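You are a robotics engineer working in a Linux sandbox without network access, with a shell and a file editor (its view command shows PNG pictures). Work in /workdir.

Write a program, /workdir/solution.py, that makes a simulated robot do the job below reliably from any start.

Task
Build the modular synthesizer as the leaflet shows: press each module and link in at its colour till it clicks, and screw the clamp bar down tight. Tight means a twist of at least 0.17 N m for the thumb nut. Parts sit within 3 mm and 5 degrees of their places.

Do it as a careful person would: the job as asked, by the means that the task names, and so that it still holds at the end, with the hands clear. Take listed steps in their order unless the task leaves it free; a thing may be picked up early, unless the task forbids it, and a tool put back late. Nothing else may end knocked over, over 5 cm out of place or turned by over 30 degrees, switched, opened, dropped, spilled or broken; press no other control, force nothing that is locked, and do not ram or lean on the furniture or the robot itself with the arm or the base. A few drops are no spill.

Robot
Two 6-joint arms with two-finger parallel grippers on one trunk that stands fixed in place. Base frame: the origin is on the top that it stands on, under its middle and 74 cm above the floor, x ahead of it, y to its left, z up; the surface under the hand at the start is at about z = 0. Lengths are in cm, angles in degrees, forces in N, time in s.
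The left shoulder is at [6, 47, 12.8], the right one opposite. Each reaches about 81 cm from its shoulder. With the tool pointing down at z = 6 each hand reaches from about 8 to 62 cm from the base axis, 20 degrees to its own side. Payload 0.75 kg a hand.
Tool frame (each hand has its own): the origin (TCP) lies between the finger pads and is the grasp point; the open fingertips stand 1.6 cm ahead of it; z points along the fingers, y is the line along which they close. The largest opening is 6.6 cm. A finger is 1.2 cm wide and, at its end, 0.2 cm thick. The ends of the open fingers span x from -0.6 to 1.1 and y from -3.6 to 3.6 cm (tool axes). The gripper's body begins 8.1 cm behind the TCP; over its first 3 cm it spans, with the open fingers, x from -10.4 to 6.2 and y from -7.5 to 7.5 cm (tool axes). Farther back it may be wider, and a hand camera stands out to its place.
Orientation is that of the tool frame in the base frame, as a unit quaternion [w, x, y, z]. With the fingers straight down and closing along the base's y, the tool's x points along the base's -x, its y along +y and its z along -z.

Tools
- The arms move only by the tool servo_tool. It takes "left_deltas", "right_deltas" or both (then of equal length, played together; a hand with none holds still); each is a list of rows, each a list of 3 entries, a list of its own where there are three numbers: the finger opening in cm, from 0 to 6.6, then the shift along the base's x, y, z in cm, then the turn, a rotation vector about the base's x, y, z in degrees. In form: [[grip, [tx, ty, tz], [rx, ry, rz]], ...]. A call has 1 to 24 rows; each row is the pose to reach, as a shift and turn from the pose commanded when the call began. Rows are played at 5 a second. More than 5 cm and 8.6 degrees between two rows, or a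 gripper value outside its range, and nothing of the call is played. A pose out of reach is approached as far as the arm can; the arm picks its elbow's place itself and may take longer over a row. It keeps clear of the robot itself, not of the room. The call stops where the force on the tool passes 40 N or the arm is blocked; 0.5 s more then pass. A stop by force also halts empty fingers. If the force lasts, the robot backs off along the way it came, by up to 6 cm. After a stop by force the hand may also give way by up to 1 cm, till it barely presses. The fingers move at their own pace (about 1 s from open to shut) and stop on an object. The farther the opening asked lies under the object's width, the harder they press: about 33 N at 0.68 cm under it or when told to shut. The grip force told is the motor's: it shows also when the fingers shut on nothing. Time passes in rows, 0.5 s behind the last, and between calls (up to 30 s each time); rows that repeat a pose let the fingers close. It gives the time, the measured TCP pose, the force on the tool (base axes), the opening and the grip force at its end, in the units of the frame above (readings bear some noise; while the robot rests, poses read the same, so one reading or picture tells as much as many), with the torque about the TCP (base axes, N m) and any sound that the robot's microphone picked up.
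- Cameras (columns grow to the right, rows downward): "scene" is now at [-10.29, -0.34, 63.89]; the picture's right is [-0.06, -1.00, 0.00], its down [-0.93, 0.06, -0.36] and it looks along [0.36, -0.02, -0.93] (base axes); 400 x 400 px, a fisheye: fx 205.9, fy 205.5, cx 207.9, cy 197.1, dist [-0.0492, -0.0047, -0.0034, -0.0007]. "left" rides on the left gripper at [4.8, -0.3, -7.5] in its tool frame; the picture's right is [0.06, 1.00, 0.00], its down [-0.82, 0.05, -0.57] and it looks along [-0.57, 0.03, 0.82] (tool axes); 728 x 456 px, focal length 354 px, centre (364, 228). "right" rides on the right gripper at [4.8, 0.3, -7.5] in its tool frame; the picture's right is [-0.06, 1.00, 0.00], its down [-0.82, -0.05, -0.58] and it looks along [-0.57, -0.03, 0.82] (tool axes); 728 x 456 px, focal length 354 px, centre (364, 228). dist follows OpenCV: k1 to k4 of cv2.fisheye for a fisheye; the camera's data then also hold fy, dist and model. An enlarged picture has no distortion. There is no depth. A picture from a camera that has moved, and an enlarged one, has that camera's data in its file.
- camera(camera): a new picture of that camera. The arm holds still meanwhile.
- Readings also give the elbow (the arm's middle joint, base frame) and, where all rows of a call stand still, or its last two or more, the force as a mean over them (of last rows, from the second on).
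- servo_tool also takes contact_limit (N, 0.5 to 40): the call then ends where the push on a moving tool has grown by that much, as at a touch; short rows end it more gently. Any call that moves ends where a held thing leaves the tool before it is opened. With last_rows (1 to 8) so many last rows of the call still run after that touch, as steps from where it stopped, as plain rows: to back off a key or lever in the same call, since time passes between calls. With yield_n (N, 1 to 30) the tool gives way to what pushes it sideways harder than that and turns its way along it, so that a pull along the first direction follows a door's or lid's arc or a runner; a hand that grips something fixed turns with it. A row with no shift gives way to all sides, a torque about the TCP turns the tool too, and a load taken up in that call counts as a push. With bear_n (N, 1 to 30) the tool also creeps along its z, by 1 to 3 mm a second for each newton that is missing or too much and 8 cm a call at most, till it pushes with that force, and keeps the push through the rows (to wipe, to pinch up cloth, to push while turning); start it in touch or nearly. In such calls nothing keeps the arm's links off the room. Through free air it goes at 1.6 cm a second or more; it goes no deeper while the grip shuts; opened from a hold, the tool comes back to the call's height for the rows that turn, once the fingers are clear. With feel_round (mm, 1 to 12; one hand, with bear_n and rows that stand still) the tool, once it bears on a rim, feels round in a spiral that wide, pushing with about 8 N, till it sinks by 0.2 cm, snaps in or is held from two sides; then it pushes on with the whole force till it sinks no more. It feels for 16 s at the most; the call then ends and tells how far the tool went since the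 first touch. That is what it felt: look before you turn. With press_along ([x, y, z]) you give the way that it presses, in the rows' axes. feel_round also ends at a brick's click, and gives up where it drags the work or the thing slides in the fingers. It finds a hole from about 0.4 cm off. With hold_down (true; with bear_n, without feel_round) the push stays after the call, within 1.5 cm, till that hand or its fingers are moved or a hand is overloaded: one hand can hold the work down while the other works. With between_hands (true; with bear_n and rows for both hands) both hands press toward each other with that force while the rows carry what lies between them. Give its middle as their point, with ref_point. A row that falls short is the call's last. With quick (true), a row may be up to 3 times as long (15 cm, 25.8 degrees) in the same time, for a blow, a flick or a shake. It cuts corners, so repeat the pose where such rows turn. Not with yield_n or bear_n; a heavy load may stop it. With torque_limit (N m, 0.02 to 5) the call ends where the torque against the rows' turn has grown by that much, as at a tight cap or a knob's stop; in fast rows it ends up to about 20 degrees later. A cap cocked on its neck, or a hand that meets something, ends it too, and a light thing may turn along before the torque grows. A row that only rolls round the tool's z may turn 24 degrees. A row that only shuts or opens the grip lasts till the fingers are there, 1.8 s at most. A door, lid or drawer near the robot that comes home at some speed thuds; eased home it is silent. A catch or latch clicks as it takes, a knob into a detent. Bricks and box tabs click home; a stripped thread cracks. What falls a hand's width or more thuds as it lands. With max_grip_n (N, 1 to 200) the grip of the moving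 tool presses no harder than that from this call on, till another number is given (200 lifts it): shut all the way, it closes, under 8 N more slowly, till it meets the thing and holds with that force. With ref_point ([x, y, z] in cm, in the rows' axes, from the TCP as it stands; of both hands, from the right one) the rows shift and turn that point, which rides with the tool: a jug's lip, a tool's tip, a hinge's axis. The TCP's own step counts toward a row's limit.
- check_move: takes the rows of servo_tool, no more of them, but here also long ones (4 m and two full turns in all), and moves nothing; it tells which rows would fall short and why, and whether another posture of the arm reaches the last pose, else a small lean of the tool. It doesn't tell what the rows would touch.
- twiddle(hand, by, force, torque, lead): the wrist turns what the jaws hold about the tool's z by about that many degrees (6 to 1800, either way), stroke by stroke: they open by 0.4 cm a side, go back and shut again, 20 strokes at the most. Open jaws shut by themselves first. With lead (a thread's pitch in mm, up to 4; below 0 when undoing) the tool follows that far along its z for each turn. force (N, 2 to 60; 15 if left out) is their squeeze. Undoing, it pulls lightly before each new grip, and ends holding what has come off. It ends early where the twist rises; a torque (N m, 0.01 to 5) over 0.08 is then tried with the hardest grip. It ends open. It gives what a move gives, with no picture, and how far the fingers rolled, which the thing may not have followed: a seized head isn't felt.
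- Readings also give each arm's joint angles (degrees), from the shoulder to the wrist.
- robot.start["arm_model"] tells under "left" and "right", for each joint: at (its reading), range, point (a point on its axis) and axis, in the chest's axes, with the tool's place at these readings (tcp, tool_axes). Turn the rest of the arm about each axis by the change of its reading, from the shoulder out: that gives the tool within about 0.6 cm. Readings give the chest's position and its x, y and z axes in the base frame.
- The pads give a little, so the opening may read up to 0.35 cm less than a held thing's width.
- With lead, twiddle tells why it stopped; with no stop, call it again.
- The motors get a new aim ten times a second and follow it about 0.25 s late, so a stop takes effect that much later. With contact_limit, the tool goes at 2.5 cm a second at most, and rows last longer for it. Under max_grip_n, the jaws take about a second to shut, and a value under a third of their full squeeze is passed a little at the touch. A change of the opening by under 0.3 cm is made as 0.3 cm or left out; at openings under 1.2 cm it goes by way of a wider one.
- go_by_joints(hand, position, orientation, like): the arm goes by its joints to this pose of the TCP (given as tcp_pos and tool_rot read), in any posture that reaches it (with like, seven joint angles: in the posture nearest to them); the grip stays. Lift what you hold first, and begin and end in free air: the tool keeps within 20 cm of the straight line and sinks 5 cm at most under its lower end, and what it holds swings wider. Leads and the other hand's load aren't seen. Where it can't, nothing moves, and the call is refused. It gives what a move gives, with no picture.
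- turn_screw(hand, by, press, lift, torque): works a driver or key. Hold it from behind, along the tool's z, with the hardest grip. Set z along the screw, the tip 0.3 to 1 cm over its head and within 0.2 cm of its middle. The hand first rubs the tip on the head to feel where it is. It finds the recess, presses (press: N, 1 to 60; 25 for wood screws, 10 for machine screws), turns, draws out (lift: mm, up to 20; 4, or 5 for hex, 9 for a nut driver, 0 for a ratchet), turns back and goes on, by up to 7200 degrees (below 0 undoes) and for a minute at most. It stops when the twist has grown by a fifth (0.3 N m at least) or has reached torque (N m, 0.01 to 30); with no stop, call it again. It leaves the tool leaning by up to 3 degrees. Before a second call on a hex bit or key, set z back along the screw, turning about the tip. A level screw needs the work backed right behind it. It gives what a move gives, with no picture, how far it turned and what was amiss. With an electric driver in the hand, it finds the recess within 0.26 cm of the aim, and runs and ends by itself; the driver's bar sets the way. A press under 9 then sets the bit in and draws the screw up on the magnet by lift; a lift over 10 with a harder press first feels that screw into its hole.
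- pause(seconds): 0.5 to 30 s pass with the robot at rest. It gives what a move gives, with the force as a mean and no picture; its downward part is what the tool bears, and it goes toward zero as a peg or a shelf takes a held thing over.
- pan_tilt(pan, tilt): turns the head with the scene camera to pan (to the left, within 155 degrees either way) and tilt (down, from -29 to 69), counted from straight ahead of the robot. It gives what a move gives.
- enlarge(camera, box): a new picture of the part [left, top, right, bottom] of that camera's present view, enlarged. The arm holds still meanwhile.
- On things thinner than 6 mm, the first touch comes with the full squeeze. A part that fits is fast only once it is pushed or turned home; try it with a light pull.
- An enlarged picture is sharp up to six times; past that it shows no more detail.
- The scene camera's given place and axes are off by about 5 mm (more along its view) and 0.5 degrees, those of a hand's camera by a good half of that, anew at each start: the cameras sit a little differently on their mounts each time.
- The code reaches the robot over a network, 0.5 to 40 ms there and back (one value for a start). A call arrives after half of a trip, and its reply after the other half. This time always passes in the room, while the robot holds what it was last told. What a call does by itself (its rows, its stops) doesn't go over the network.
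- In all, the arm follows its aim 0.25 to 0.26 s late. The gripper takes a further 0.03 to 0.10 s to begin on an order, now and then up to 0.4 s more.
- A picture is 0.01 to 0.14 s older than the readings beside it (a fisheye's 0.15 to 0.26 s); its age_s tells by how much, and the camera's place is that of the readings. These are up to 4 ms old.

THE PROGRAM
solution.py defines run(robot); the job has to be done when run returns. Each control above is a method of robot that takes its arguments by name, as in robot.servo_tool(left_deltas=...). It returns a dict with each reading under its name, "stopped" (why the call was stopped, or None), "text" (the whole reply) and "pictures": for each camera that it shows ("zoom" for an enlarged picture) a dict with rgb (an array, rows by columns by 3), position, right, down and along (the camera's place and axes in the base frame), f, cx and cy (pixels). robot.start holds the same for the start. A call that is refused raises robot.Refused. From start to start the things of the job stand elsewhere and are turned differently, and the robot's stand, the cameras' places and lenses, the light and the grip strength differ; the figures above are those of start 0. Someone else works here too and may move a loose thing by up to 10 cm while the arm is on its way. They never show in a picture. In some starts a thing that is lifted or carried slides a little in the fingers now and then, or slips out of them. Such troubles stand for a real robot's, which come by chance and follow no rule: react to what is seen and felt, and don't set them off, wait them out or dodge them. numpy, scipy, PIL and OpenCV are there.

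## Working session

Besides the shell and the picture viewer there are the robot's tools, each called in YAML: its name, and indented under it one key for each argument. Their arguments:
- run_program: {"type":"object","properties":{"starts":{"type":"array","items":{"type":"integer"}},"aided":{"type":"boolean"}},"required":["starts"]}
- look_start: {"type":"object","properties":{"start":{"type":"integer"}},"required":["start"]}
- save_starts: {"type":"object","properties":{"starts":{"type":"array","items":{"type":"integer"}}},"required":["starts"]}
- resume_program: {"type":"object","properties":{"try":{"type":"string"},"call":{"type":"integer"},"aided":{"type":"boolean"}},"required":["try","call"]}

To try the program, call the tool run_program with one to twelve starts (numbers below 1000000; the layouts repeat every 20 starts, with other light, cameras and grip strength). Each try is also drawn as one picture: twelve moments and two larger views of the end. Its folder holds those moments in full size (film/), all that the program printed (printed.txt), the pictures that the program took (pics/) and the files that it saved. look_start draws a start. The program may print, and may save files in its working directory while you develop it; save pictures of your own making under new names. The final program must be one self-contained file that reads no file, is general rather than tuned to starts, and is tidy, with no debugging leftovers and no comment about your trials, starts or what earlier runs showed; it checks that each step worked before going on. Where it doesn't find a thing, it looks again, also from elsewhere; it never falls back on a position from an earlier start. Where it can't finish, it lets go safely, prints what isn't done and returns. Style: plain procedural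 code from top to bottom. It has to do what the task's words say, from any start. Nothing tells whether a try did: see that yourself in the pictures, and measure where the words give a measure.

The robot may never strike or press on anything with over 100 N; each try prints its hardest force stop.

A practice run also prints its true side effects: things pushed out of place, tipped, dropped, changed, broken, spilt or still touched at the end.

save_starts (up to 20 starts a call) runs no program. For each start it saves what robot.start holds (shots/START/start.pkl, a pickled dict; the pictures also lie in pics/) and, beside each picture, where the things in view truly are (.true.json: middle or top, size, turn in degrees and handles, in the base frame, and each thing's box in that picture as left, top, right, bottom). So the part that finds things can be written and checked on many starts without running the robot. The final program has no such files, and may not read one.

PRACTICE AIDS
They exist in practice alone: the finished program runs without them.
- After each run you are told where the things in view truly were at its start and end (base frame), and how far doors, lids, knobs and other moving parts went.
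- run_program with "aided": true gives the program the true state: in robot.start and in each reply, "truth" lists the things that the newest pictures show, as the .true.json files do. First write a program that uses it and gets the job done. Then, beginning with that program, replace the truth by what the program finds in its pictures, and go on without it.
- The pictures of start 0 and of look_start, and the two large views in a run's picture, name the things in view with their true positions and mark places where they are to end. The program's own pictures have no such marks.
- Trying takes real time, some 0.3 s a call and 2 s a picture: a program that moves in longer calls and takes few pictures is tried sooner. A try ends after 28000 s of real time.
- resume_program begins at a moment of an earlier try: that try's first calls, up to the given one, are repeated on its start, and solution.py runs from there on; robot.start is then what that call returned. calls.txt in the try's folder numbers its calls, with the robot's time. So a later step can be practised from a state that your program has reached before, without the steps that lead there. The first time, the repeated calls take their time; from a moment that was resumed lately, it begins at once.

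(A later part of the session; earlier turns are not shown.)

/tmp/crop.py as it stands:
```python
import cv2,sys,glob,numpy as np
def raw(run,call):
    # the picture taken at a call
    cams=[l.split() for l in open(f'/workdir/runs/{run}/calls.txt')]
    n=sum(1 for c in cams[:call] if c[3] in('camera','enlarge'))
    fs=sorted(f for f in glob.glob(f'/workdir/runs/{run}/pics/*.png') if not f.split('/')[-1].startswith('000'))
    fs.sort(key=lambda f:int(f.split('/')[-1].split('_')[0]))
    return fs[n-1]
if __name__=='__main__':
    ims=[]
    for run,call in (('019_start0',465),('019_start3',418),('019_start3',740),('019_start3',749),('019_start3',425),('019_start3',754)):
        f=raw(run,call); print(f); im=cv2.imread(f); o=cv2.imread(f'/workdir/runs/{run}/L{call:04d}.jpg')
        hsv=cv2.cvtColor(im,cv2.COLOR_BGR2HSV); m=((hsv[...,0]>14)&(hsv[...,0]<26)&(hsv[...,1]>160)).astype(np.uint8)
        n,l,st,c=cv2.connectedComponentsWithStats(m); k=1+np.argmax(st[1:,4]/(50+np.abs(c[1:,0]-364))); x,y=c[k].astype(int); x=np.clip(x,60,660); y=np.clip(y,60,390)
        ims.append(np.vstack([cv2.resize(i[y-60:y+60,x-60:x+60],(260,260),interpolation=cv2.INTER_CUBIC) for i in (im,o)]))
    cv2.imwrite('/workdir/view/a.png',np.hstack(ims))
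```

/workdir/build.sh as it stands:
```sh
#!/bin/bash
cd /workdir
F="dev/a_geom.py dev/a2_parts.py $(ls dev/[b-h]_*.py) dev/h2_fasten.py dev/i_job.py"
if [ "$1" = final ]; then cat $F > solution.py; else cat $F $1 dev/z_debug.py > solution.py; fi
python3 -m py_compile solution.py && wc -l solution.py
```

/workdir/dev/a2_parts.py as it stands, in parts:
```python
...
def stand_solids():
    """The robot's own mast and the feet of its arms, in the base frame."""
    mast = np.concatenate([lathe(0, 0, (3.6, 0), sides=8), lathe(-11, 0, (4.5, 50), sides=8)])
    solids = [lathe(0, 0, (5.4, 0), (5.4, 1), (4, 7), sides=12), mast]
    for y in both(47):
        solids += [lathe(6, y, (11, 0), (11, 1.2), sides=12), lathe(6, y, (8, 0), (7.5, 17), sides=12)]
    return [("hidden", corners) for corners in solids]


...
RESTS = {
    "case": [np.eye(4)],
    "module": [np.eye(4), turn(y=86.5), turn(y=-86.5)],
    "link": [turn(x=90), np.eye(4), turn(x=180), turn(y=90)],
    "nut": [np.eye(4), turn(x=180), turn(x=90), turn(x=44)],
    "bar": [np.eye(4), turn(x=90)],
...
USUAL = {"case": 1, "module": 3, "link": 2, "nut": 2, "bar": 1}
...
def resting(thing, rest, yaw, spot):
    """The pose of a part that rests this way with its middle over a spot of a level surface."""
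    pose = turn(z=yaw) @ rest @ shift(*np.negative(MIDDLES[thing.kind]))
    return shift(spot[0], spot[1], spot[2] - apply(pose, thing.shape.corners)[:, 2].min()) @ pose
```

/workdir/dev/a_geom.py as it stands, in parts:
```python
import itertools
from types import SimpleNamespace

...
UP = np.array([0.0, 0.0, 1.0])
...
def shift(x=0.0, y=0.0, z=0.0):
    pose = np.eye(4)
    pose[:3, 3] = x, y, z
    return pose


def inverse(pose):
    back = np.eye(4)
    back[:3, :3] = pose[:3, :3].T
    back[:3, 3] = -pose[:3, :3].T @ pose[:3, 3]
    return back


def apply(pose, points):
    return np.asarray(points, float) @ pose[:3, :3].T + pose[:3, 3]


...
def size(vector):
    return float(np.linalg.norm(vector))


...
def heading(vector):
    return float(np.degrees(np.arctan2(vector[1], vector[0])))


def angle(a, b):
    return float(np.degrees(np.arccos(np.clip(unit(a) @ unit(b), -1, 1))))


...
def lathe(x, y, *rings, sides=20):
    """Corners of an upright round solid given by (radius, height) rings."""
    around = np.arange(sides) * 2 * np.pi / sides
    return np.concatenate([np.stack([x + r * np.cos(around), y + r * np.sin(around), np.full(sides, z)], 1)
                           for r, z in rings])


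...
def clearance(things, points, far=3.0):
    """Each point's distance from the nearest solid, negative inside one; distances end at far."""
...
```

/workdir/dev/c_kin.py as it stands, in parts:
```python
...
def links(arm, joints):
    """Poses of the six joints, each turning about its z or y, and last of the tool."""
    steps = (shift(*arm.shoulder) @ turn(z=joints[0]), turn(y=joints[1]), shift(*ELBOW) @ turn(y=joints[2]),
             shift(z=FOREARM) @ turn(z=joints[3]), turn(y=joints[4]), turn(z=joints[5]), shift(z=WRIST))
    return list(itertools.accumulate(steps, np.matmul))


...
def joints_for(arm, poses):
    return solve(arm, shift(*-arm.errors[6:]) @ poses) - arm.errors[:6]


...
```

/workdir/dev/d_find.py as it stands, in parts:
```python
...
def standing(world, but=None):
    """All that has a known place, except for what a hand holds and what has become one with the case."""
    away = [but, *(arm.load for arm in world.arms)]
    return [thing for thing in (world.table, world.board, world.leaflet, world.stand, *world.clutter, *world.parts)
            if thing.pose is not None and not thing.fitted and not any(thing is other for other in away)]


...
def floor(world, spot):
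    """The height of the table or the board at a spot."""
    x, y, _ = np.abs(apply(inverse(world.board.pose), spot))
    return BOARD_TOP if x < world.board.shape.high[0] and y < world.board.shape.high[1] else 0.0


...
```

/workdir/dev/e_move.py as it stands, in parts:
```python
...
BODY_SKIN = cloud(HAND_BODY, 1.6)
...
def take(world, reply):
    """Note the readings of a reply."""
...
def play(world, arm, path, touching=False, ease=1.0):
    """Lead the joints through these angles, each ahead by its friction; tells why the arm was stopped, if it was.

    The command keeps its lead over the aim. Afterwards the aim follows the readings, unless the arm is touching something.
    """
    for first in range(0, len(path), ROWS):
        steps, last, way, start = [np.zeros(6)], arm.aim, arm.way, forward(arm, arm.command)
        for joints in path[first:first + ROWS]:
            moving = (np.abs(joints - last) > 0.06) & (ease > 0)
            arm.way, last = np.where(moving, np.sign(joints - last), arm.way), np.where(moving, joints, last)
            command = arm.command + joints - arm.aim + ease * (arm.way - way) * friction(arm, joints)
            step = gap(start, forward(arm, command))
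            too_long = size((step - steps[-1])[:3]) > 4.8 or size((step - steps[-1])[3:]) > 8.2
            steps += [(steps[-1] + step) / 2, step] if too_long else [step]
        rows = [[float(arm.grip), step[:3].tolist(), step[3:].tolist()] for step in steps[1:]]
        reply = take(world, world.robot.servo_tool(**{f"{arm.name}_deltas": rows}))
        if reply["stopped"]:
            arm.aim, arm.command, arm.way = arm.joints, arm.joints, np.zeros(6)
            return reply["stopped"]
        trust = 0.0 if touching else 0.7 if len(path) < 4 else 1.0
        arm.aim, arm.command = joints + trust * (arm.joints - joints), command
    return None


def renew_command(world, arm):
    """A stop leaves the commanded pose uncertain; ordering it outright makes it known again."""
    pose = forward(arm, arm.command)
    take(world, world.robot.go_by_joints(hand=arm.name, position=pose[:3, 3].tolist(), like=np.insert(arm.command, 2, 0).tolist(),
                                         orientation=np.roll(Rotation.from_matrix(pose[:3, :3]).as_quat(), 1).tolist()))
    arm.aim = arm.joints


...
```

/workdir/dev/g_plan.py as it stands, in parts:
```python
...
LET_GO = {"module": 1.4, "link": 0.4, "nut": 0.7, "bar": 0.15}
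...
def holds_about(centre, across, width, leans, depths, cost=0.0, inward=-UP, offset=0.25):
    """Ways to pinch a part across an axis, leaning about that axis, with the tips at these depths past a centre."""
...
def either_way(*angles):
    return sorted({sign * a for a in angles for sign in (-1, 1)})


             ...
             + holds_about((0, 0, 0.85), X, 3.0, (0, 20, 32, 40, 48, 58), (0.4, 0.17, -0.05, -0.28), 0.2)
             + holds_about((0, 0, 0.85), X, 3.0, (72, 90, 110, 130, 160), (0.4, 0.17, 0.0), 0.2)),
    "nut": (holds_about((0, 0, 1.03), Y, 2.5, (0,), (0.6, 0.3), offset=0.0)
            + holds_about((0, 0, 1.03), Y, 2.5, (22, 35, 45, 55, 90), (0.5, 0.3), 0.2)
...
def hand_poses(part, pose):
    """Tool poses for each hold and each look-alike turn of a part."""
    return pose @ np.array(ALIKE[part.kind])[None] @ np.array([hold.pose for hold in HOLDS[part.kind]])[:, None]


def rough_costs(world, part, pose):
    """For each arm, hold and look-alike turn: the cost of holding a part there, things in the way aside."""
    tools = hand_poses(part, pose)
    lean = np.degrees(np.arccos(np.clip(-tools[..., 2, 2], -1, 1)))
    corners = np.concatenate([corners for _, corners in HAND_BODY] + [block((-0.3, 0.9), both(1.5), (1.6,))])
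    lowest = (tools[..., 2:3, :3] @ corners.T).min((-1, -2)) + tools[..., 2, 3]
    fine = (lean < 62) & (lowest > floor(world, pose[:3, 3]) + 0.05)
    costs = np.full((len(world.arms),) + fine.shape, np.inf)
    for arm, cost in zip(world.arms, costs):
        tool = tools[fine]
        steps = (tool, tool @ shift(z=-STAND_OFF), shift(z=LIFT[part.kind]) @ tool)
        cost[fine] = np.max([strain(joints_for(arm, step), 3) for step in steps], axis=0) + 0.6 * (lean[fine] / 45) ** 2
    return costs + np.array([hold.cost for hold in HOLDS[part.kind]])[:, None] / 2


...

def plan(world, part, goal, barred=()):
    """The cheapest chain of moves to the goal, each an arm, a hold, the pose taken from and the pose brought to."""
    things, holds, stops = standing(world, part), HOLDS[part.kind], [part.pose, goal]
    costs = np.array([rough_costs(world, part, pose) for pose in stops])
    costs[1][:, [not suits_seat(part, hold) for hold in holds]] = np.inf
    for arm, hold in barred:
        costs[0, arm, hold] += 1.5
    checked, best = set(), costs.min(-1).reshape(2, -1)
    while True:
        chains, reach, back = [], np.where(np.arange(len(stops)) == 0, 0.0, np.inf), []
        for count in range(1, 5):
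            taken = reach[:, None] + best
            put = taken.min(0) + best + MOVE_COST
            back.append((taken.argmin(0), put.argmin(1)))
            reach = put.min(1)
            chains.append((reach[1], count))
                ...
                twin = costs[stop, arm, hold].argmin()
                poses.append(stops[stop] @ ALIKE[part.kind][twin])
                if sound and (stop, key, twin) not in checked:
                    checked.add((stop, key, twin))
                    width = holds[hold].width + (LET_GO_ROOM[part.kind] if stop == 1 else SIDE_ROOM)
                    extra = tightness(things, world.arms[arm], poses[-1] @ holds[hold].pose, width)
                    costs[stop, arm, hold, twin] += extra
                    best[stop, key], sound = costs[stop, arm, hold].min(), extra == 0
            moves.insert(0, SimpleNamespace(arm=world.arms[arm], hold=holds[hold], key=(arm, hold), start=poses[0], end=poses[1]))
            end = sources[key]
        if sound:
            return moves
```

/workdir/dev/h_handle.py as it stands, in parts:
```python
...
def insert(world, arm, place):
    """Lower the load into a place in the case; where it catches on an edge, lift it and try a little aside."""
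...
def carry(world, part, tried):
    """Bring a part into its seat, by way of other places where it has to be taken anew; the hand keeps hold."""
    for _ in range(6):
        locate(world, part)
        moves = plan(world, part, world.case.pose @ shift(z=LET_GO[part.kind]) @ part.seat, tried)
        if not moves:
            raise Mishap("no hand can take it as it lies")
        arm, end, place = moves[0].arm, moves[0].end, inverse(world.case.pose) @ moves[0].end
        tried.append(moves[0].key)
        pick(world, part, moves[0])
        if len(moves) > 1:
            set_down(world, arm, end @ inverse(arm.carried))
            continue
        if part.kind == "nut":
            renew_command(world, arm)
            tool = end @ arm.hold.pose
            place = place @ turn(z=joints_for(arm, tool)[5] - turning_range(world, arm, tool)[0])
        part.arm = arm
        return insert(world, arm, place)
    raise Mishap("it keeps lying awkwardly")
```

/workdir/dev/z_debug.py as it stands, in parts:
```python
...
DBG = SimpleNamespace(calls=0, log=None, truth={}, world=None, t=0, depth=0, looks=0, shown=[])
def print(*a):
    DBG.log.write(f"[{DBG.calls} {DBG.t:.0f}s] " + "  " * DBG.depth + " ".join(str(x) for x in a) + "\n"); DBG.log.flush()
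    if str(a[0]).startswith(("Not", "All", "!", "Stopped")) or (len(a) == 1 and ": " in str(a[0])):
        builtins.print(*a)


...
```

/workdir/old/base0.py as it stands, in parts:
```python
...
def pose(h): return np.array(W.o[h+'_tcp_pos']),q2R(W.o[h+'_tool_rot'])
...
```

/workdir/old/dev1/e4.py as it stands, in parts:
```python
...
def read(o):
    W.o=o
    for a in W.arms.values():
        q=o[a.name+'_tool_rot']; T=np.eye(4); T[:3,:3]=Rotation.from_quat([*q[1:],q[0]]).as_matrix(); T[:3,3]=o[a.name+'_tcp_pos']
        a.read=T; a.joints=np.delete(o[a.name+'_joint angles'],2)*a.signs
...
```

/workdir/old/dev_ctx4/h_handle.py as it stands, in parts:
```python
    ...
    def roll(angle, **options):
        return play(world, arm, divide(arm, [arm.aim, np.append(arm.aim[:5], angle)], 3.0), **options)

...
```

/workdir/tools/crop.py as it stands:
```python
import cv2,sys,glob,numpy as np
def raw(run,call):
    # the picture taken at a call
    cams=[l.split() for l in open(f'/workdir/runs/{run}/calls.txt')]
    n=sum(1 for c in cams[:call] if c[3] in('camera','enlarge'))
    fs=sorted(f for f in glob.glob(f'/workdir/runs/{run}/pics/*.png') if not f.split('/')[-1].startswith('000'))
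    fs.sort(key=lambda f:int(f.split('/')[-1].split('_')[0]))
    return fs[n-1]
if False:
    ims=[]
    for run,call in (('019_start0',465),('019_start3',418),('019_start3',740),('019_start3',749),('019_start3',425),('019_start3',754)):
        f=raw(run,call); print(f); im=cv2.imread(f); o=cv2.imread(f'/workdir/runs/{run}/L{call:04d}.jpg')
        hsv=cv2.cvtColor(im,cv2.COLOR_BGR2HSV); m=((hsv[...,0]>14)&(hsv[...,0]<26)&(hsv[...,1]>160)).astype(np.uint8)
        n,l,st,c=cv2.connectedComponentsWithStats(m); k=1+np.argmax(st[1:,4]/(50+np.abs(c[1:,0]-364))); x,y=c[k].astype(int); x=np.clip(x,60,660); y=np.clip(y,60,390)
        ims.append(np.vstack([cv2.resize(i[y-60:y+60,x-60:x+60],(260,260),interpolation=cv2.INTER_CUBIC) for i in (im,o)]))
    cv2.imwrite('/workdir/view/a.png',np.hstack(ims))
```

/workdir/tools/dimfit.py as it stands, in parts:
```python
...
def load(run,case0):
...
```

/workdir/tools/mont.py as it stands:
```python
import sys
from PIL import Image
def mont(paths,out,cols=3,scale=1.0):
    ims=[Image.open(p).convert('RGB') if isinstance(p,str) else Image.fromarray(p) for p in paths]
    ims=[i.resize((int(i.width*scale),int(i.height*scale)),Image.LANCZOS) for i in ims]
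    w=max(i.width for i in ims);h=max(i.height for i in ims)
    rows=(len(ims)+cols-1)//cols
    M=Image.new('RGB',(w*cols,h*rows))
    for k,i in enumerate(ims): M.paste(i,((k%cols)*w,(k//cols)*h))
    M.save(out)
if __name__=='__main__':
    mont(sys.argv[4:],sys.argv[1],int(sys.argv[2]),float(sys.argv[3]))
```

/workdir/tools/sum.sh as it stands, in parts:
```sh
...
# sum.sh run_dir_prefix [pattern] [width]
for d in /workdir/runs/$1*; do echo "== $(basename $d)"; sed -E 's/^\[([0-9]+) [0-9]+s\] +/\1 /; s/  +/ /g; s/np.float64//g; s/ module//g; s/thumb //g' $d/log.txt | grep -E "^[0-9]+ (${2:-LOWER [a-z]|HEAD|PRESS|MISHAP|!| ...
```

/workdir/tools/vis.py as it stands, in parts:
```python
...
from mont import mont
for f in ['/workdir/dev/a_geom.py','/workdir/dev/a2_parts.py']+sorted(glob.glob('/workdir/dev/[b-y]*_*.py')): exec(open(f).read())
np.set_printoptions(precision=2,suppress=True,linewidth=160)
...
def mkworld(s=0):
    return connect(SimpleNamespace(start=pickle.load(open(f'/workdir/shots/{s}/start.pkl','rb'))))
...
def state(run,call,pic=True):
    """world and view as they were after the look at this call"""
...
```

```bash
cd /workdir; cat > /tmp/t5.py <<'E'
exec(open('/workdir/tools/vis.py').read())
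w=mkworld(0); arm=w.arms[0]
q=np.array([-62.77,-23.78,157.54,-48.71,28.42,-95.42])
fr=links(arm,q)
for f in fr: print(f[:3,3])
print(fr[-1][:3,:3])
pts=apply(fr[-1],BODY_SKIN)
print('stand',clearance([w.stand],pts,30).min(), pts[clearance([w.stand],pts,30).argmin()])
ua=np.linspace(fr[1][:3,3],apply(fr[1],(0,0,30)),30)
d=np.linalg.norm(pts[:,None]-ua[None],axis=2); print('upper',d.min(), BODY_SKIN[d.min(1).argmin()])
fa=np.linspace(fr[2][:3,3],fr[4][:3,3],30)
d=np.linalg.norm(pts[:,None]-fa[None],axis=2); print('fore',d.min(), BODY_SKIN[d.min(1).argmin()])
print('forearm-stand',clearance([w.stand],fa,30))
# all poses reached so far
import re
Q=[]
for f in glob.glob('/workdir/runs/0[12]*/moves.txt'):
    for l in open(f):
        m=re.match(r'\[\d+\] (\w) n\d+ q \[([^\]]*)\]',l)
        if m and 'reach' not in l: Q.append((m[1],np.array(m[2].split(),float),f))
A=np.array([q for _,q,_ in Q]); print(A.min(0),A.max(0),len(A))
idx=np.argsort(-A[:,2])[:400:20]
for i in idx:
    arm=w.arms[Q[i][0]=='r']; fr=links(arm,A[i]); pts=apply(fr[-1],BODY_SKIN); fa=np.linspace(fr[2][:3,3],fr[4][:3,3],30)
    print(Q[i][2][14:-10],A[i],clearance([w.stand],pts,30).min().round(1),clearance([w.stand],fa,30).min().round(1))
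E
python3 /tmp/t5.py
```

```text
[ 6.   47.01 12.8 ]
[ 6.   47.01 12.8 ]
[ 2.96 52.92 42.65]
[12.87 33.65 21.91]
[12.87 33.65 21.91]
[12.87 33.65 21.91]
[10.34 22.96  5.22]
[[-0.26 -0.96 -0.13]
 [-0.79  0.29 -0.54]
 [ 0.55 -0.04 -0.84]]
stand 3 [13.63 38.87 10.69]
upper 10.852700066481937 [-10.5   1.8 -13.5]
fore 0.5774514499096763 [ -0.37   1.03 -23.  ]
forearm-stand [25 24 24 23 22 22 21 20 19 19 18 17 17 16 15 14 14 13 12 12 11 10  9  9  8  7  7  6  6  7]
[-123.8   -46.11   26.58 -113.99   13.58 -167.92] [132.74  60.05 164.94 133.58 125.85 174.84] 17568
017_start2 [-43.65 -26.63 164.94 -52.58  17.11  75.37] 1 3
015_start2 [-47.63 -23.59 162.86 -46.68  15.66  67.01] 2 4
020_start2 [ 47.63 -23.32 160.23 -73.74  17.94 -72.34] 3 5
010_start2 [ 45.38 -21.56 159.78 -72.4   16.8  -74.97] 3 5
014_start2 [ 44.9  -24.06 159.43 -63.95  15.66 -83.28] 3 5
011_start2 [  42.5   -12.33  158.39 -108.53   14.56  -39.86] 3 6
020_start3 [ -3.46 -18.21 156.03  42.48  33.59  87.47] 4 6
018_start3 [ -1.33 -18.51 154.91  39.72  33.46 -88.03] 5 7
017_start3 [ -7.27 -25.71 154.32  34.6   42.43  94.08] 4 7
021_start3 [ -3.04 -25.57 152.16  32.77  42.95  99.76] 4 8
021_start0 [-90.49 -20.1  150.09  20.61  55.09  72.6 ] 2 8
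020_start0 [-95.27 -15.14 148.63  26.4   58.11  60.  ] 3 9
021_start7 [-62.96 -20.63 145.24  -0.81  56.61  24.25] 5 10
021_start7 [-63.29  -0.18 143.51 -29.71  61.48 -32.46] 5 10
021_start3 [103.29   4.89 142.47 -63.25  65.37 145.59] 6 11
020_start6 [-71.7  -20.04 141.55  -8.6   57.33  84.33] 5 11
020_start5 [ 66.46 -13.71 140.89  -1.21  53.25  79.93] 7 11
019_start3 [   6.8     4.98  140.47   69.18   44.87 -128.63] 9 11
021_start3 [ 72.96  -4.7  139.86  -4.84  44.52  69.29] 8 11
021_start3 [ 59.62  -7.05 139.07  -9.71  47.35 -24.73] 9 11
```

```bash
cd /workdir; mkdir -p view; ls runs/021_start7/L11[89]* runs/021_start9/L12[23]* runs/020_start6/L11[89]*; python3 tools/mont.py view/a.png 2 0.8 runs/021_start7/L1193.jpg runs/021_start9/L1237.jpg runs/020_start6/L1194.jpg; cat dev/d_find.py
```

```text
runs/020_start6/L1191.jpg
runs/020_start6/L1194.jpg
runs/020_start6/L1198.jpg
runs/021_start7/L1180.jpg
runs/021_start7/L1193.jpg
runs/021_start9/L1224.jpg
runs/021_start9/L1237.jpg

# ---------------------------------------------------------------- finding the parts

GRID = 0.2
PLAN_X, PLAN_Y = np.arange(0, 52, GRID), np.arange(-60, 60, GRID)
# kind: the least area of a patch of its colour and the height at which such patches lie
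PATCH = {"case": (25, 2.5), "module": (0.8, 2.8), "bar": (8, 1.5), "link": (1.2, 1.0), "nut": (1.8, 1.2)}


def stitch(pictures, f=800.0):
    """Enlargements from one standpoint share their image plane: join them into one picture."""
    spans = np.array([[(np.array(corner) - (p["cx"], p["cy"])) / p["f"] for corner in ((0, 0), p["rgb"].shape[1::-1])]
                      for p in pictures]) * f
    low, extent = spans[:, 0].min(0), tuple(np.ceil(np.ptp(spans.reshape(-1, 2), axis=0)).astype(int))
    total, weight = 0.0, 1e-30
    for picture, span in zip(pictures, spans):
        zoom = f / picture["f"]
        warp = np.column_stack([np.eye(2) * zoom, span[0] - low + (zoom - 1) / 2])
        fade = np.outer(*(np.bartlett(n) ** 4 for n in picture["rgb"].shape[:2]))[..., None]
        layer = cv2.warpAffine(np.dstack([picture["rgb"] * fade, fade]), warp, extent)
        total, weight = total + layer[..., :3], weight + layer[..., 3:]
    return {**pictures[-1], "rgb": np.rint(total / weight).astype(np.uint8), "f": f, "cx": -low[0], "cy": -low[1]}


def opened(mask, width):
    return cv2.morphologyEx(mask.astype(np.uint8), cv2.MORPH_OPEN, np.ones((width, width), np.uint8))


def plan_patches(view, mask, height, width, least):
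    """Patches of a view's mask as seen from above, for things at this height: the (x, y) of their cells."""
    x, y = np.meshgrid(PLAN_X, PLAN_Y, indexing="ij")
    pixels = to_pixels(view, np.dstack([x, y, np.full(x.shape, height)])).astype(np.float32)
    plan = opened(cv2.remap(mask.astype(np.uint8), pixels, None, cv2.INTER_NEAREST), int(width / GRID))
    count, labels, stats, _ = cv2.connectedComponentsWithStats(plan)
    return [np.float32(np.argwhere(labels == k) * GRID + (PLAN_X[0], PLAN_Y[0]))
            for k in range(1, count) if stats[k, 4] * GRID ** 2 >= least]


def silhouette(view, things, grow, only=None):
    """Where these things show, or only their solids of one colour."""
    mask = np.zeros(view.rgb.shape[:2], np.uint8)
    for thing in things:
        for corners in (corners for colour, corners in thing.solids if only in (None, colour)):
            cv2.fillConvexPoly(mask, cv2.convexHull(to_pixels(view, apply(thing.pose, corners)).astype(np.int32)), 1)
    return cv2.dilate(mask, np.ones((grow, grow), np.uint8)) > 0


def standing(world, but=None):
    """All that has a known place, except for what a hand holds and what has become one with the case."""
    away = [but, *(arm.load for arm in world.arms)]
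    return [thing for thing in (world.table, world.board, world.leaflet, world.stand, *world.clutter, *world.parts)
            if thing.pose is not None and not thing.fitted and not any(thing is other for other in away)]


def doubt_of(thing):
    """How far a thing may be from where it was last seen."""
    return spreads(*{"board": (0.1, 0.02, 0.05, 0.2), "case": (0.15, 0.003, 0.02, 0.5)}.get(thing.kind, (0.4, 0.15, 4, 5)))


def land(world, thing, eye):
    """One view leaves the distance open: slide a thing along the line of sight till it lies on what is under it."""
    way, skin = unit(eye - middle(thing)), apply(thing.pose, thing.skin)
    if thing.kind == "link":
        skin = skin[thing.skin[:, 2] >= 0]
    others, travel = standing(world, thing), -2.0 - skin[:, 2].min()
    for _ in range(40):
        points = skin + travel * way
        room = min(clearance(others[:2], points).min(), clearance(others[2:], points).min() + 0.35)
        if room > -0.03:
            break
        travel += max(-room, 0.04) * 1.1
    thing.pose = shift(*travel * way) @ thing.pose


def merit(world, view, thing):
    """Worth of a fit: the outline points that matched, less a share for the others, times the colours' agreement."""
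    sunk = apply(thing.pose, thing.shape.corners)[:, 2].min() < floor(world, middle(thing)) - 0.5 and thing.kind == "link"
    thing.likeness = likeness(view, standing(world), thing)
    return thing.sighted * (thing.match - 0.3) * thing.likeness * (0.3 if sunk else 1.0)


def floor(world, spot):
    """The height of the table or the board at a spot."""
    x, y, _ = np.abs(apply(inverse(world.board.pose), spot))
    return BOARD_TOP if x < world.board.shape.high[0] and y < world.board.shape.high[1] else 0.0


def nudge(world, view, thing, radius, twist):
    """Shift and turn a thing over the level to where its outline suits the view best; tells how well it does."""
    edge, spot = outline(view, standing(world), [thing], 4.0), middle(thing)
    if len(edge.owner) < 10:
        return 0.0
    scale = view.f / size(camera_of(view)[:3, 3] - spot)
    steps = np.linspace(-radius, radius, 2 * int(np.clip(radius * 5, 2, 9)) + 1)
    turns = np.linspace(-twist, twist, 2 * int(np.ceil(twist * thing.span / 100)) + 1)
    changes = np.repeat([shift(*spot) @ turn(z=yaw) @ shift(*-spot) for yaw in turns], len(steps) ** 2, axis=0)
    changes[:, :2, 3] += np.tile(list(itertools.product(steps, steps)), (len(turns), 1))
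    scores = rate(view, edge, changes, max(2.5, 0.6 * (steps[1] - steps[0]) * scale), 120)
    thing.pose = changes[scores.argmax()] @ thing.pose
    return scores.max()


def hunt(world, view, thing, spot, radius, rests):
    """Try these ways for a part to lie about a spot; it is left at the pose that suits the view best."""
    trials, results, eye = [], [], camera_of(view)[:3, 3]
    for rank, rest in enumerate(rests):
        rated = []
        for yaw in range(0, 20 if thing.kind == "nut" and abs(rest[2, 2]) > 0.99 else 360, 20):
            thing.pose = resting(thing, rest, yaw, spot)
            rated.append((nudge(world, view, thing, radius, 7), thing.pose))
        trials += [(score, pose, rank) for score, pose in sorted(rated, key=lambda entry: -entry[0])[:3]]
    for _, thing.pose, rank in sorted(trials, key=lambda entry: -entry[0])[:8]:
        wide = spreads(1, 0.02, 0.1, 8) if thing.kind == "case" else spreads(1, 0.4, 10, 10)
        fit([view], standing(world), [thing], [(thing, wide)], (9, 5, 3))
        if thing.kind != "case":
            land(world, thing, eye)
        fit([view], standing(world), [thing], [(thing, doubt_of(thing))], (3,))
        results.append((merit(world, view, thing) * (1.0 if rank < USUAL[thing.kind] else 0.8), thing.pose, thing.sighted, thing.match, thing.likeness))
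    best, thing.pose, thing.sighted, thing.match, thing.likeness = max(results, key=lambda entry: entry[0])
    return best


def askew(part):
    """The ways for a part to rest, and to lean on something."""
    tilts = {"case": (), "nut": ((22, 0),), "bar": ((0, 12),)}.get(part.kind, ((28, 0), (-28, 0), (0, 25), (0, -25)))
    rests = RESTS[part.kind]
    return rests + [turn(*tilt) @ rest for rest in rests[:{"module": 3, "nut": 2}.get(part.kind, 1)] for tilt in tilts]


def seen_well(thing):
    return thing.sighted >= 10 and thing.match > 0.5 and thing.likeness > 0.4


def spots_of(world, view, part, thorough):
    """Places where patches of a part's colours show that nothing else explains, the likeliest first."""
    others, colours = standing(world, part), [part.shape.colours[0]]
    free = ~silhouette(view, [t for t in others[2:] if not (thorough and t.kind == "case")], 3)
    free &= ~silhouette(view, [t for t in others if t.kind == "case"], 5, colours[0])
    if part.kind == "case":
        colours += [other.shape.colours[0] for other in world.parts if other.fitted]
    own = (view.layers[[LAYERS[colour] for colour in colours]].max(0) > 0.5) & free
    masks = [own] + [(view.layers[LAYERS["steel"]] > 0.5) & free] * (part.kind == "module")
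    eye, (least, height), own_pixels, spots = camera_of(view)[:3, 3], PATCH[part.kind], np.argwhere(own)[:, ::-1], []
    for mask in masks:
        if part.kind == "case":
            mask = cv2.morphologyEx(opened(mask, 7), cv2.MORPH_CLOSE, np.ones((25, 25), np.uint8))
        _, labels, stats, centres = cv2.connectedComponentsWithStats(opened(mask, 3))
        rays = to_rays(view, centres[1:])
        for ray, depth, centre, count in zip(rays, cast(others, eye, rays)[0], centres[1:], stats[1:, 4]):
            scale = view.f / depth / (ray @ camera_of(view)[:3, 2]) ** 1.5
            if np.isfinite(depth) and least / (2 if thorough else 1) < count / scale ** 2 < part.span ** 2:
                spot = eye + ray * (depth + height / ray[2]) - height * UP
                if PLAN_X[0] < spot[0] < PLAN_X[-1] and PLAN_Y[0] < spot[1] < PLAN_Y[-1]:
                    near = (np.linalg.norm(own_pixels - centre, axis=1) < 0.55 * part.span * scale).sum()
                    spots.append((np.sqrt(count * near) / scale ** 2, spot))
    return [spot for weight, spot in sorted(spots, key=lambda entry: -entry[0]) if weight > 0]


def find_part(world, view, part):
    """Search a whole view for a part: first lying as usual, then also askew or on the case."""
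    results = [(0.0, None, False)]
    for thorough, rests in ((False, RESTS[part.kind]), (True, askew(part))):
        for spot in spots_of(world, view, part, thorough)[:6]:
            worth = hunt(world, view, part, spot, 0.4 + 0.2 * part.span, rests)
            if part.sighted >= 10 and min(part.match, part.likeness) > 0.38:
                results.append((worth, part.pose, seen_well(part)))
            if part.match > 0.7 and part.likeness > 0.65:
                break
        _, part.pose, sure = max(results, key=lambda entry: entry[0])
        if sure:
            break
    return part.pose is not None


def relief(view, nut_pose):
    """How sharply the brightness changes across the top of a nut: that is smooth, unlike the side with the hub."""
    rings = np.array([lathe(0, 0, (radius, 1.55), sides=36) for radius in np.arange(0.45, 1.06, 0.1)])
    pixels = to_pixels(view, apply(nut_pose, rings)).astype(np.float32)
    bright = cv2.remap(np.log(view.rgb.mean(2) + 10), pixels, None, cv2.INTER_LINEAR)
    return float(np.median(np.abs(np.diff(bright, axis=0)).max(0)))


def tell_ends(world, view, part):
    """Turn a module or nut end for end if its jacks and knobs, or its hub, ask for that; False if they don't show."""
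    if part.kind not in END_FOR_END:
        return True
    rival, eye = part.pose @ END_FOR_END[part.kind], camera_of(view)[:3, 3]
    facing = part.pose[:3, 2] @ unit(eye - middle(part))
    if part.kind == "nut" and abs(facing) > 0.5:
        verdict = np.sign(facing) * np.log(0.2 / max(relief(view, part.pose if facing > 0 else rival), 0.02)) / 3
    else:
        verdict = favour(view, standing(world), part, rival)
    if verdict < 0:
        part.pose = rival
        land(world, part, eye)
        fit([view], standing(world), [part], [(part, doubt_of(part))], (5, 3))
    return abs(verdict) > 0.15


def find_board(world, view):
    """Place the board, which also corrects the head camera's pose, and the leaflet that stands behind it."""
    board, leaflet = world.board, world.leaflet
    found = plan_patches(view, view.layers[LAYERS["green"]] > 0.5, BOARD_TOP, 1.6, 40)
    if not found:
        return False
    centre, sides, yaw = cv2.minAreaRect(np.concatenate(found))
    board.pose = shift(*centre) @ turn(z=(yaw + 90 * (sides[0] < sides[1])) % 180 - 180)
    free = [(board, spreads(2, 0.01, 0.01, 3)), (view.body, spreads(0.4, 0.5, 0.4, 0.4))]
    fit([view], standing(world), [board], free, (14, 8, 4))
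    leaflet.pose = board.pose @ shift(y=board.shape.high[1] + leaflet.shape.high[1] + 0.9)
    changes = np.array([shift(*board.pose[:3, 0] * step) for step in np.arange(-20, 20, 0.25)])
    leaflet.pose = changes[rate(view, outline(view, standing(world), [leaflet]), changes).argmax()] @ leaflet.pose
    return board.match > 0.25


def find_clutter(world, view):
    """Large patches on the table that are no part of the kit count as heaps to keep clear of."""
    world.clutter = []
    bare = np.max([view.layers[LAYERS[name]] for name in ("table", "white", "black", "green")], axis=0) > 0.3
    for cells in plan_patches(view, ~bare & ~silhouette(view, standing(world)[1:], 9), 1.5, 2.6, 70):
        hull, centre = cv2.convexHull(cells)[:, 0], cells.mean(0)
        hull = cv2.approxPolyDP(hull, 0.5, True)[:, 0]
        rings = [np.column_stack([centre + (hull - centre) * part, np.full(len(hull), z)]) for part, z in ((1, 0), (0.92, 4), (0.5, 9))]
        world.clutter.append(new_thing("heap", "heap", [("any", np.concatenate(rings))], np.eye(4)))
```

View /workdir/view/a.png

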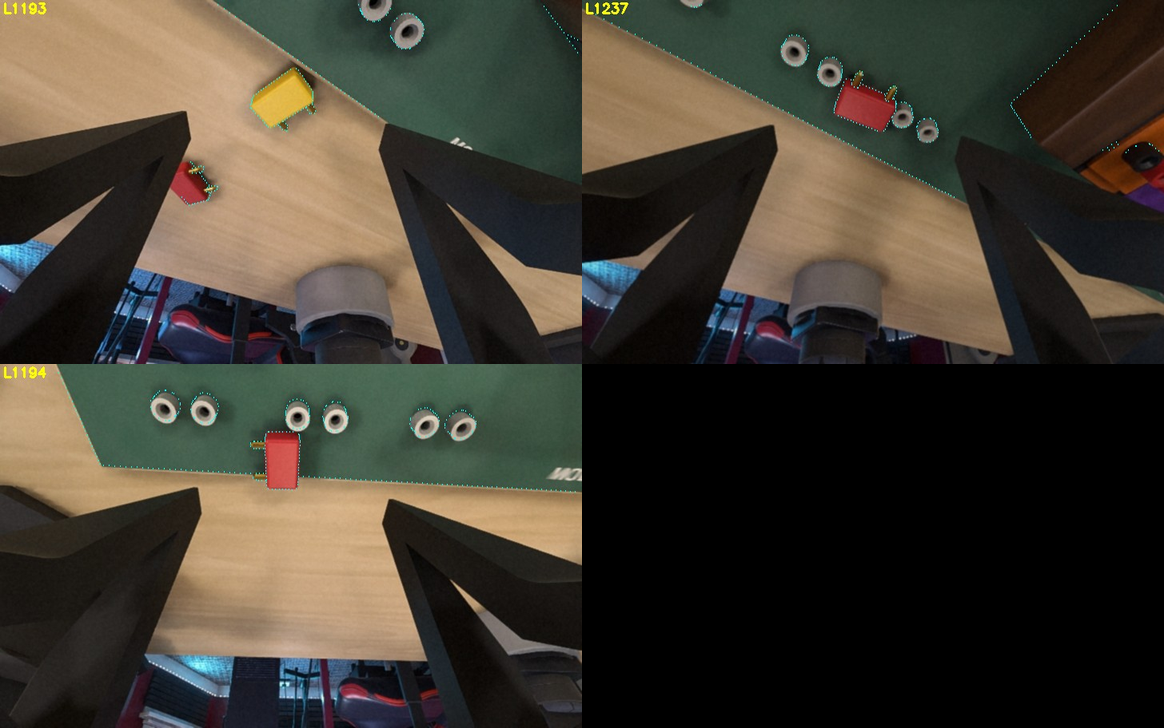

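```bash
cd /workdir; cp -r dev old/dev_ctx6; python3 - <<'E'
import re
def sub(f,a,b,n=1):
    s=open(f).read(); assert s.count(a)>=1,(f,a); open(f,'w').write(s.replace(a,b) if n==0 else s.replace(a,b,n))
sub('dev/g_plan.py','''             + holds_about((0, 0, 0.85), X, 3.0, (72, 90, 110, 130, 160), (0.4, 0.17, 0.0), 0.2)),''',
'''             + holds_about((0, 0, 0.85), X, 3.0, (72, 90, 110, 130, 160), (0.4, 0.17, 0.0), 0.2)
             + holds_about((0, 0, 0.9), UP, 1.8, either_way(0, 20), (0.05, -0.15), 1.5, Y, 0.3)),''')
sub('dev/e_move.py','''        if reply["stopped"]:
            arm.aim, arm.command, arm.way = arm.joints, arm.joints, np.zeros(6)
            return reply["stopped"]
''','''        if reply["stopped"] or "out of reach" in reply["text"]:
            arm.aim, arm.command, arm.way = arm.joints, arm.joints, np.zeros(6)
            return True
''')
sub('dev/e_move.py','''        arm.aim, arm.command = joints + trust * (arm.joints - joints), command
    return None''','''        arm.aim, arm.command = joints + trust * (arm.joints - joints), command
    return False''')
sub('dev/e_move.py','tells why the arm was stopped, if it was.','tells whether the arm was stopped.')
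sub('dev/e_move.py','''            too_long = size((step - steps[-1])[:3]) > 4.8 or size((step - steps[-1])[3:]) > 8.2
            steps += [(steps[-1] + step) / 2, step] if too_long else [step]
''','''            count = int(max(size((step - steps[-1])[:3]) / 4.8, size((step - steps[-1])[3:]) / 8.2)) + 1
            steps += list(np.linspace(steps[-1], step, count + 1)[1:])
''')
sub('dev/e_move.py','''    take(world, world.robot.go_by_joints(hand=arm.name, position=pose[:3, 3].tolist(), like=np.insert(arm.command, 2, 0).tolist(),
                                         orientation=np.roll(Rotation.from_matrix(pose[:3, :3]).as_quat(), 1).tolist()))
''','''    orientation = np.roll(Rotation.from_matrix(pose[:3, :3]).as_quat(), 1)
    with contextlib.suppress(world.robot.Refused):
        take(world, world.robot.go_by_joints(hand=arm.name, position=pose[:3, 3].tolist(), orientation=orientation.tolist(),
                                             like=np.insert(arm.command, 2, 0).tolist()))
''')
sub('dev/a_geom.py','import itertools\n','import contextlib\nimport itertools\n')
E
cat > /tmp/t6.py <<'E'
exec(open('/workdir/tools/vis.py').read())
def show(m): print("plan", m and " > ".join(f"{x.arm.name[0]} w{x.hold.width} l{x.hold.lean} c{x.hold.cost:.1f} ({angle(-(x.start @ x.hold.pose)[:3, 2], UP):.0f}/{angle(-(x.end @ x.hold.pose)[:3, 2], UP):.0f}) t{angle(x.start[:3, 2], UP):.0f} to {x.end[:3, 3].round()}" for x in m))
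for run,call,name in (('020_start6',1194,'red link'),('021_start7',1193,'yellow link'),('021_start9',1237,'red link')):
    w,arm,v=state(run,call); p=[p for p in w.parts if p.name==name][0]
    t=time.time(); m=plan(w,p,w.case.pose@shift(z=LET_GO[p.kind])@p.seat); print(run[4:],name,round(time.time()-t,1),end=' '); show(m)
E
python3 /tmp/t6.py; grep -n "plan\|fit_part" runs/021_start0/log.txt | tail -4 | cut -c1-400
```

```text
start6 red link 0.5 plan l w1.8 l0 c1.5 (2/0) t91 to [10.  6.  1.] > l w3.0 l48 c0.9 (42/48) t90 to [29.  7.  7.]
start7 yellow link 0.5 plan l w1.8 l0 c1.5 (1/0) t91 to [10.  6.  1.] > l w3.0 l48 c0.9 (42/48) t90 to [28.  3.  7.]
start9 red link 0.5 plan l w1.8 l0 c1.5 (0/0) t90 to [16. 12.  1.] > l w3.0 l48 c0.9 (42/48) t90 to [29. -3.  7.]
419:[1330 1724s] fit_part  yellow link
425:[1333 1728s]     plan l w1.22 l0 (1/0) from [23.35 16.24  1.99] t1 to [29.43  2.15  6.83]
446:[1384 1780s] fit_part  red link
452:[1387 1786s]     plan l w3.0 l58 (32/58) from [10.56 18.92  0.58] t90 to [29.49  5.81  6.83]
```

```bash
cd /workdir; cat > /tmp/t7.py <<'E'
exec(open('/workdir/tools/vis.py').read())
def show(m): print("plan", m and " > ".join(f"{x.arm.name[0]} w{x.hold.width} l{x.hold.lean} c{x.hold.cost:.1f} ({angle(-(x.start @ x.hold.pose)[:3, 2], UP):.0f}/{angle(-(x.end @ x.hold.pose)[:3, 2], UP):.0f}) t{angle(x.start[:3, 2], UP):.0f} to {x.end[:3, 3].round()}" for x in m))
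import json
# where do things start?
P={}
for s in range(20):
    for f in glob.glob(f'/workdir/shots/{s}/pics/*scene*.true.json'):
        d=json.load(open(f)); d=d if isinstance(d,list) else d.get('things',d)
        for t in d:
            k='link' if 'shorting' in t['name'] else 'nut' if 'nut' in t['name'] else 'module' if 'module' in t['name'] else t['name']
            P.setdefault(k,[]).append(t.get('centre') or t.get('top'))
for k,v in P.items():
    v=np.array([x for x in v if x is not None]); print(k,len(v),v.min(0),v.max(0))
E
python3 /tmp/t7.py
```

```text
synthesizer case 20 [31.3 -7.1  4.5] [33.5  6.4  4.5]
clamp bar 20 [ 20.8 -27.6   2.4] [ 20.8 -17.6   2.4]
module 80 [ 25.2 -39.4   2.6] [40.6 32.2  4.1]
link 54 [4.9 5.8 0.6] [30.7 34.7  2.4]
synthesizer kit board 20 [30.8 -7.1  1. ] [30.8  2.9  1. ]
yellow kids t-shirt 20 [31.2 37.7  2.7] [31.2 47.7  2.7]
synthesizer leaflet 20 [53.9 -8.6 13.3] [54.8  2.9 13.3]
nut 12 [ 11.9 -23.9   0.8] [24.4  9.1  1.9]
stickers stock case 2 [ 73.5 -35.    4. ] [ 73.5 -25.    4. ]
```

```bash
cd /workdir; cat > /tmp/t8.py <<'E'
exec(open('/workdir/tools/vis.py').read())
def show(m): return m and " > ".join(f"{x.arm.name[0]} w{x.hold.width} l{x.hold.lean} c{x.hold.cost:.1f} ({angle(-(x.start @ x.hold.pose)[:3, 2], UP):.0f}/{angle(-(x.end @ x.hold.pose)[:3, 2], UP):.0f}) t{angle(x.start[:3, 2], UP):.0f} to {x.end[:3, 3].round()}" for x in m)
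kind=sys.argv[1]; N=int(sys.argv[2]); rng=np.random.default_rng(int(sys.argv[3]) if len(sys.argv)>3 else 0)
import re
def first_state(run,name):
    f=False
    for l in open(f'/workdir/runs/{run}/log.txt'):
        if 'fit_part' in l: f=name in l
        if f and ' plan ' in l: return state(run,int(l[1:].split()[0]))[0]
box={'link':((3,35),(0,40)),'nut':((6,30),(-30,15)),'module':((18,42),(-42,38)),'bar':((12,30),(-36,-10))}[kind]
names={'link':['blue link','yellow link','red link'],'nut':['left thumb nut'],'module':['orange module','purple module','pink module'],'bar':['clamp bar']}[kind]
bad=0; hist={}; t0=time.time()
for run in ('021_start3','021_start5','021_start8','020_start12'):
  if not os.path.exists('/workdir/runs/'+run): continue
  for name in names:
    w=first_state(run,name); p=[p for p in w.parts if p.name==name][0]; n=0
    while n<N:
        spot=np.array([rng.uniform(*box[0]),rng.uniform(*box[1]),0]); spot[2]=floor(w,spot)
        r=rng.integers(USUAL[kind]) if kind!='link' else int(rng.random()<0.1)
        p.pose=resting(p,RESTS[kind][r],rng.uniform(0,360),spot)
        pts=apply(p.pose,p.skin)
        if clearance(standing(w,p)[2:],pts).min()<0.02 or clearance(standing(w,p)[:2],pts).min()<-0.02: continue
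        n+=1
        m=plan(w,p,w.case.pose@shift(z=LET_GO[p.kind])@p.seat); hist[len(m or [])]=hist.get(len(m or []),0)+1
        if not m:
            near=sorted((round(clearance([t],pts,20.).min(),1),t.name) for t in standing(w,p)[2:])[:3]
            print(run,name,r,spot.round(1),round(heading(p.pose[:3,0])),near)
print(hist,round(time.time()-t0))
E
(python3 /tmp/t8.py link 25 > /tmp/mc_link.txt &  python3 /tmp/t8.py nut 40 > /tmp/mc_nut.txt; python3 /tmp/t8.py module 12 > /tmp/mc_mod.txt; wait); cat /tmp/mc_link.txt /tmp/mc_nut.txt /tmp/mc_mod.txt | sed 's/np.float64//g'
```

```text
021_start3 yellow link 1 [32.3  5.1  1.1] 25 [((0.2), 'case'), ((7.8), 'red link'), ((10.5), 'leaflet')]
{2: 56, 1: 168, 0: 1} 33
{2: 36, 3: 56, 1: 28} 168
021_start3 purple module 1 [ 27.5 -25.8   1.1] 34 [((0.1), 'pink module'), ((1.0), 'clamp bar'), ((3.6), 'case')]
021_start5 purple module 1 [38.3 23.3  1.1] -95 [((0.1), 'white module'), ((0.9), 'heap'), ((6.3), 'leaflet')]
{1: 71, 2: 35, 0: 2} 33
```

```bash
cd /workdir; cat > /tmp/t5.py <<'E'
exec(open('/workdir/tools/vis.py').read())
w=mkworld(0)
import re
Q=[]
for f in glob.glob('/workdir/runs/0[12]*/moves.txt'):
    for l in open(f):
        m=re.match(r'\[\d+\] (\w) n\d+ q \[([^\]]*)\]',l)
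        if m and float(m[2].split()[2])>135: Q.append((m[1],np.array(m[2].split(),float),f,'reach' in l))
R=[]
for a,q,f,bad in Q:
    arm=w.arms[a=='r']; fr=links(arm,q); pts=apply(fr[-1],BODY_SKIN)
    ua=np.linspace(fr[1][:3,3]-(0,0,8),fr[1][:3,3],9); ua=np.concatenate([ua,np.linspace(fr[1][:3,3],apply(fr[1],(0,0,30)),30)])
    d=np.linalg.norm(pts[:,None]-ua[None],axis=2); i,j=np.unravel_index(d.argmin(),d.shape)
    R.append((d.min(),f[14:-10],bad,q,BODY_SKIN[i],j))
R.sort(key=lambda r:r[0]); seen=set()
for r in R:
    if (r[1],r[2]) not in seen and r[0]<14: seen.add((r[1],r[2])); print(round(r[0],1),*r[1:])
E
python3 /tmp/t5.py
```

```text
9.6 017_start2 False [-44.78 -24.52 164.89 -58.08  15.33  79.91] [  3.2  -2.4 -22.4] 12
9.8 020_start2 False [-45.55 -24.06 164.58 -60.26  15.47  81.84] [  3.2  -2.4 -22.4] 12
10.3 021_start0 False [-90.51 -20.33 150.22  20.28  55.15  72.68] [-0.97 -7.5  -8.7 ] 8
10.6 014_start2 False [-47.42 -24.46 163.15 -46.75  15.73  67.52] [  3.2  -2.4 -22.4] 12
10.6 021_start0 True [-62.75 -23.8  157.65 -48.89  28.35 -95.28] [-10.5   1.8 -13.5] 6
10.6 020_start0 False [-97.04 -15.23 150.14  28.27  57.25  56.81] [ 0.97 -7.5  -8.7 ] 8
10.6 020_start6 False [-123.8   -15.92  155.09   50.71   52.1  -125.32] [ 2.9   7.5  -9.83] 6
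10.7 015_start2 False [-46.27 -25.74 163.01 -44.83  16.83  65.59] [  3.2  -2.4 -22.4] 12
10.9 010_start2 False [ 44.16 -24.99 159.96 -62.78  15.52 -86.11] [-10.5   1.8 -13.5] 5
11.0 011_start2 False [ 43.97 -25.02 159.57 -59.17  15.4  -89.57] [-10.5   1.8 -13.5] 5
11.2 016_start2 False [ 45.32 -22.76 160.02 -72.07  16.21 -75.78] [-10.5   1.8 -13.5] 4
11.2 012_start2 False [ 45.25 -23.89 159.64 -65.91  15.52 -82.07] [-10.5   1.8 -13.5] 5
11.3 016_start3 False [ -6.99 -26.44 154.28  31.86  42.59  96.4 ] [-3.5  -6.9  -9.67] 8
11.3 021_start3 False [ -7.49 -25.85 154.78  34.68  42.53  93.92] [-3.5  -6.9  -9.67] 8
11.3 013_start2 False [ 45.44 -23.96 159.69 -66.7   15.6  -80.68] [-10.5   1.8 -13.5] 5
11.4 020_start3 False [ -7.68 -26.13 154.15  32.84  42.94  94.9 ] [-2.9  -7.5  -9.83] 8
11.5 017_start3 False [ -7.63 -25.43 154.36  34.56  42.71  93.65] [-3.5  -6.9  -9.67] 8
11.5 019_start3 False [ -6.5  -26.04 153.73  31.26  42.88  97.3 ] [-3.5  -6.9  -9.67] 8
11.7 019_start4 False [ 26.53 -29.82 150.21  -3.13  52.69  28.85] [ 6.2  -1.1  -8.47] 8
11.8 018_start3 False [ -5.33 -25.47 153.75  33.14  42.47 -83.01] [ 3.5   6.9  -9.67] 8
12.1 021_start7 False [-76.12 -24.5  143.55 -12.11  63.93 108.12] [-0.97 -7.5  -8.7 ] 8
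```

```bash
cd /workdir; python3 - <<'E'
def sub(f,a,b,n=1):
    s=open(f).read(); assert s.count(a)>=1,(f,a); open(f,'w').write(s.replace(a,b) if n==0 else s.replace(a,b,n))
sub('dev/a2_parts.py','lathe(6, y, (8, 0), (7.5, 17), sides=12)','lathe(6, y, (8, 0), (10, 7), (10, 13), (7.5, 17), sides=12)')
sub('dev/g_plan.py','''def plan(world, part, goal, barred=()):
    """The cheapest chain of moves to the goal, each an arm, a hold, the pose taken from and the pose brought to."""''',
'''def plan(world, part, goal, tried=()):
    """The cheapest chain of moves to the goal, each an arm, a hold, the pose taken from and the pose brought to.

    Tool poses like those that have been tried already cost more.
    """''')
sub('dev/g_plan.py','''    for arm, hold in barred:
        costs[0, arm, hold] += 1.5
''','''    for tool in tried:
        costs[0] += 1.5 * (np.abs(inverse(tool) @ hand_poses(part, part.pose) - np.eye(4)) < (0.25, 0.25, 0.25, 2)).all((-1, -2))
''')
sub('dev/g_plan.py','key=(arm, hold), ','')
sub('dev/h_handle.py','tried.append(moves[0].key)','tried.append(moves[0].start @ moves[0].hold.pose)')
E
sed -i "s/'link':((3,35),(0,40))/'link':((1,18),(22,42))/" /tmp/t8.py; python3 /tmp/t8.py link 12 | sed 's/np.float64//g'; sed -i "s/'link':((1,18),(22,42))/'link':((3,35),(0,40))/" /tmp/t8.py
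cat >> /tmp/t6.py <<'E'
w,arm,v=state('021_start0',1387); p=w.parts[-1]; tried=[]
for k in range(4):
    m=plan(w,p,w.case.pose@shift(z=LET_GO[p.kind])@p.seat,tried); show(m); tried.append(m[0].start@m[0].hold.pose); print(joints_for(m[0].arm,tried[-1]@shift(z=-3)))
E
python3 /tmp/t6.py
```

```text
021_start3 yellow link 0 [ 2.3 35.1  0. ] -107 [((0.3), 'stand'), ((15.8), 'heap'), ((20.0), 'case')]
021_start5 blue link 0 [17.9 37.6  0. ] 152 [((0.7), 'heap'), ((2.7), 'stand'), ((20.0), 'case')]
021_start5 yellow link 0 [15.5 38.4  0. ] 168 [((0.4), 'stand'), ((3.2), 'heap'), ((20.0), 'case')]
021_start5 red link 0 [ 2.9 34.5  0. ] -139 [((0.5), 'stand'), ((15.5), 'heap'), ((20.0), 'case')]
021_start8 blue link 0 [11.8 35.5  0. ] 139 [((0.2), 'stand'), ((7.0), 'heap'), ((20.0), 'case')]
{1: 59, 2: 44, 0: 5} 29
start6 red link 0.5 plan l w1.8 l0 c1.5 (2/0) t91 to [10.  6.  1.] > l w3.0 l48 c0.9 (42/48) t90 to [29.  7.  7.]
start7 yellow link 0.5 plan l w1.8 l0 c1.5 (1/0) t91 to [10.  6.  1.] > l w3.0 l48 c0.9 (42/48) t90 to [28.  3.  7.]
start9 red link 0.6 plan l w1.8 l0 c1.5 (0/0) t90 to [16. 12.  1.] > l w3.0 l48 c0.9 (42/48) t90 to [29. -3.  7.]
plan l w3.0 l58 c0.9 (31/58) t89 to [29.  6.  7.]
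[-66.55 -24.82 158.32 -42.5   24.1   61.59]
plan l w3.0 l58 c0.9 (31/58) t89 to [29.  6.  7.]
[-66.55 -24.82 158.32 -42.5   24.1   61.59]
plan l w3.0 l90 c0.2 (1/0) t89 to [10. -6.  1.] > l w3.0 l48 c0.9 (42/48) t90 to [29.  6.  7.]
[-79.85  -5.45 133.04  -3.69  54.54  15.33]
plan l w3.0 l58 c0.9 (31/58) t89 to [29.  6.  7.]
[-66.55 -24.82 158.32 -42.5   24.1   61.59]
```

```bash
cd /workdir; sed -i 's/shift(z=LIFT\[part.kind\]) @ tool)$/shift(z=LIFT[part.kind] + 1) @ tool)/' dev/g_plan.py; grep -n "LIFT\[part.kind\]" dev/g_plan.py; python3 - <<'E'
s=open('/workdir/dev/z_debug.py').read()
s=s.replace('''        builtins.print(*a)
''','''        if a not in DBG.shown: builtins.print(*a)
        DBG.shown.append(a)
''')
open('/workdir/dev/z_debug.py','w').write(s)
E
./build.sh
```

```text
88:        steps = (tool, tool @ shift(z=-STAND_OFF), shift(z=LIFT[part.kind] + 1) @ tool)
1892 solution.py
```

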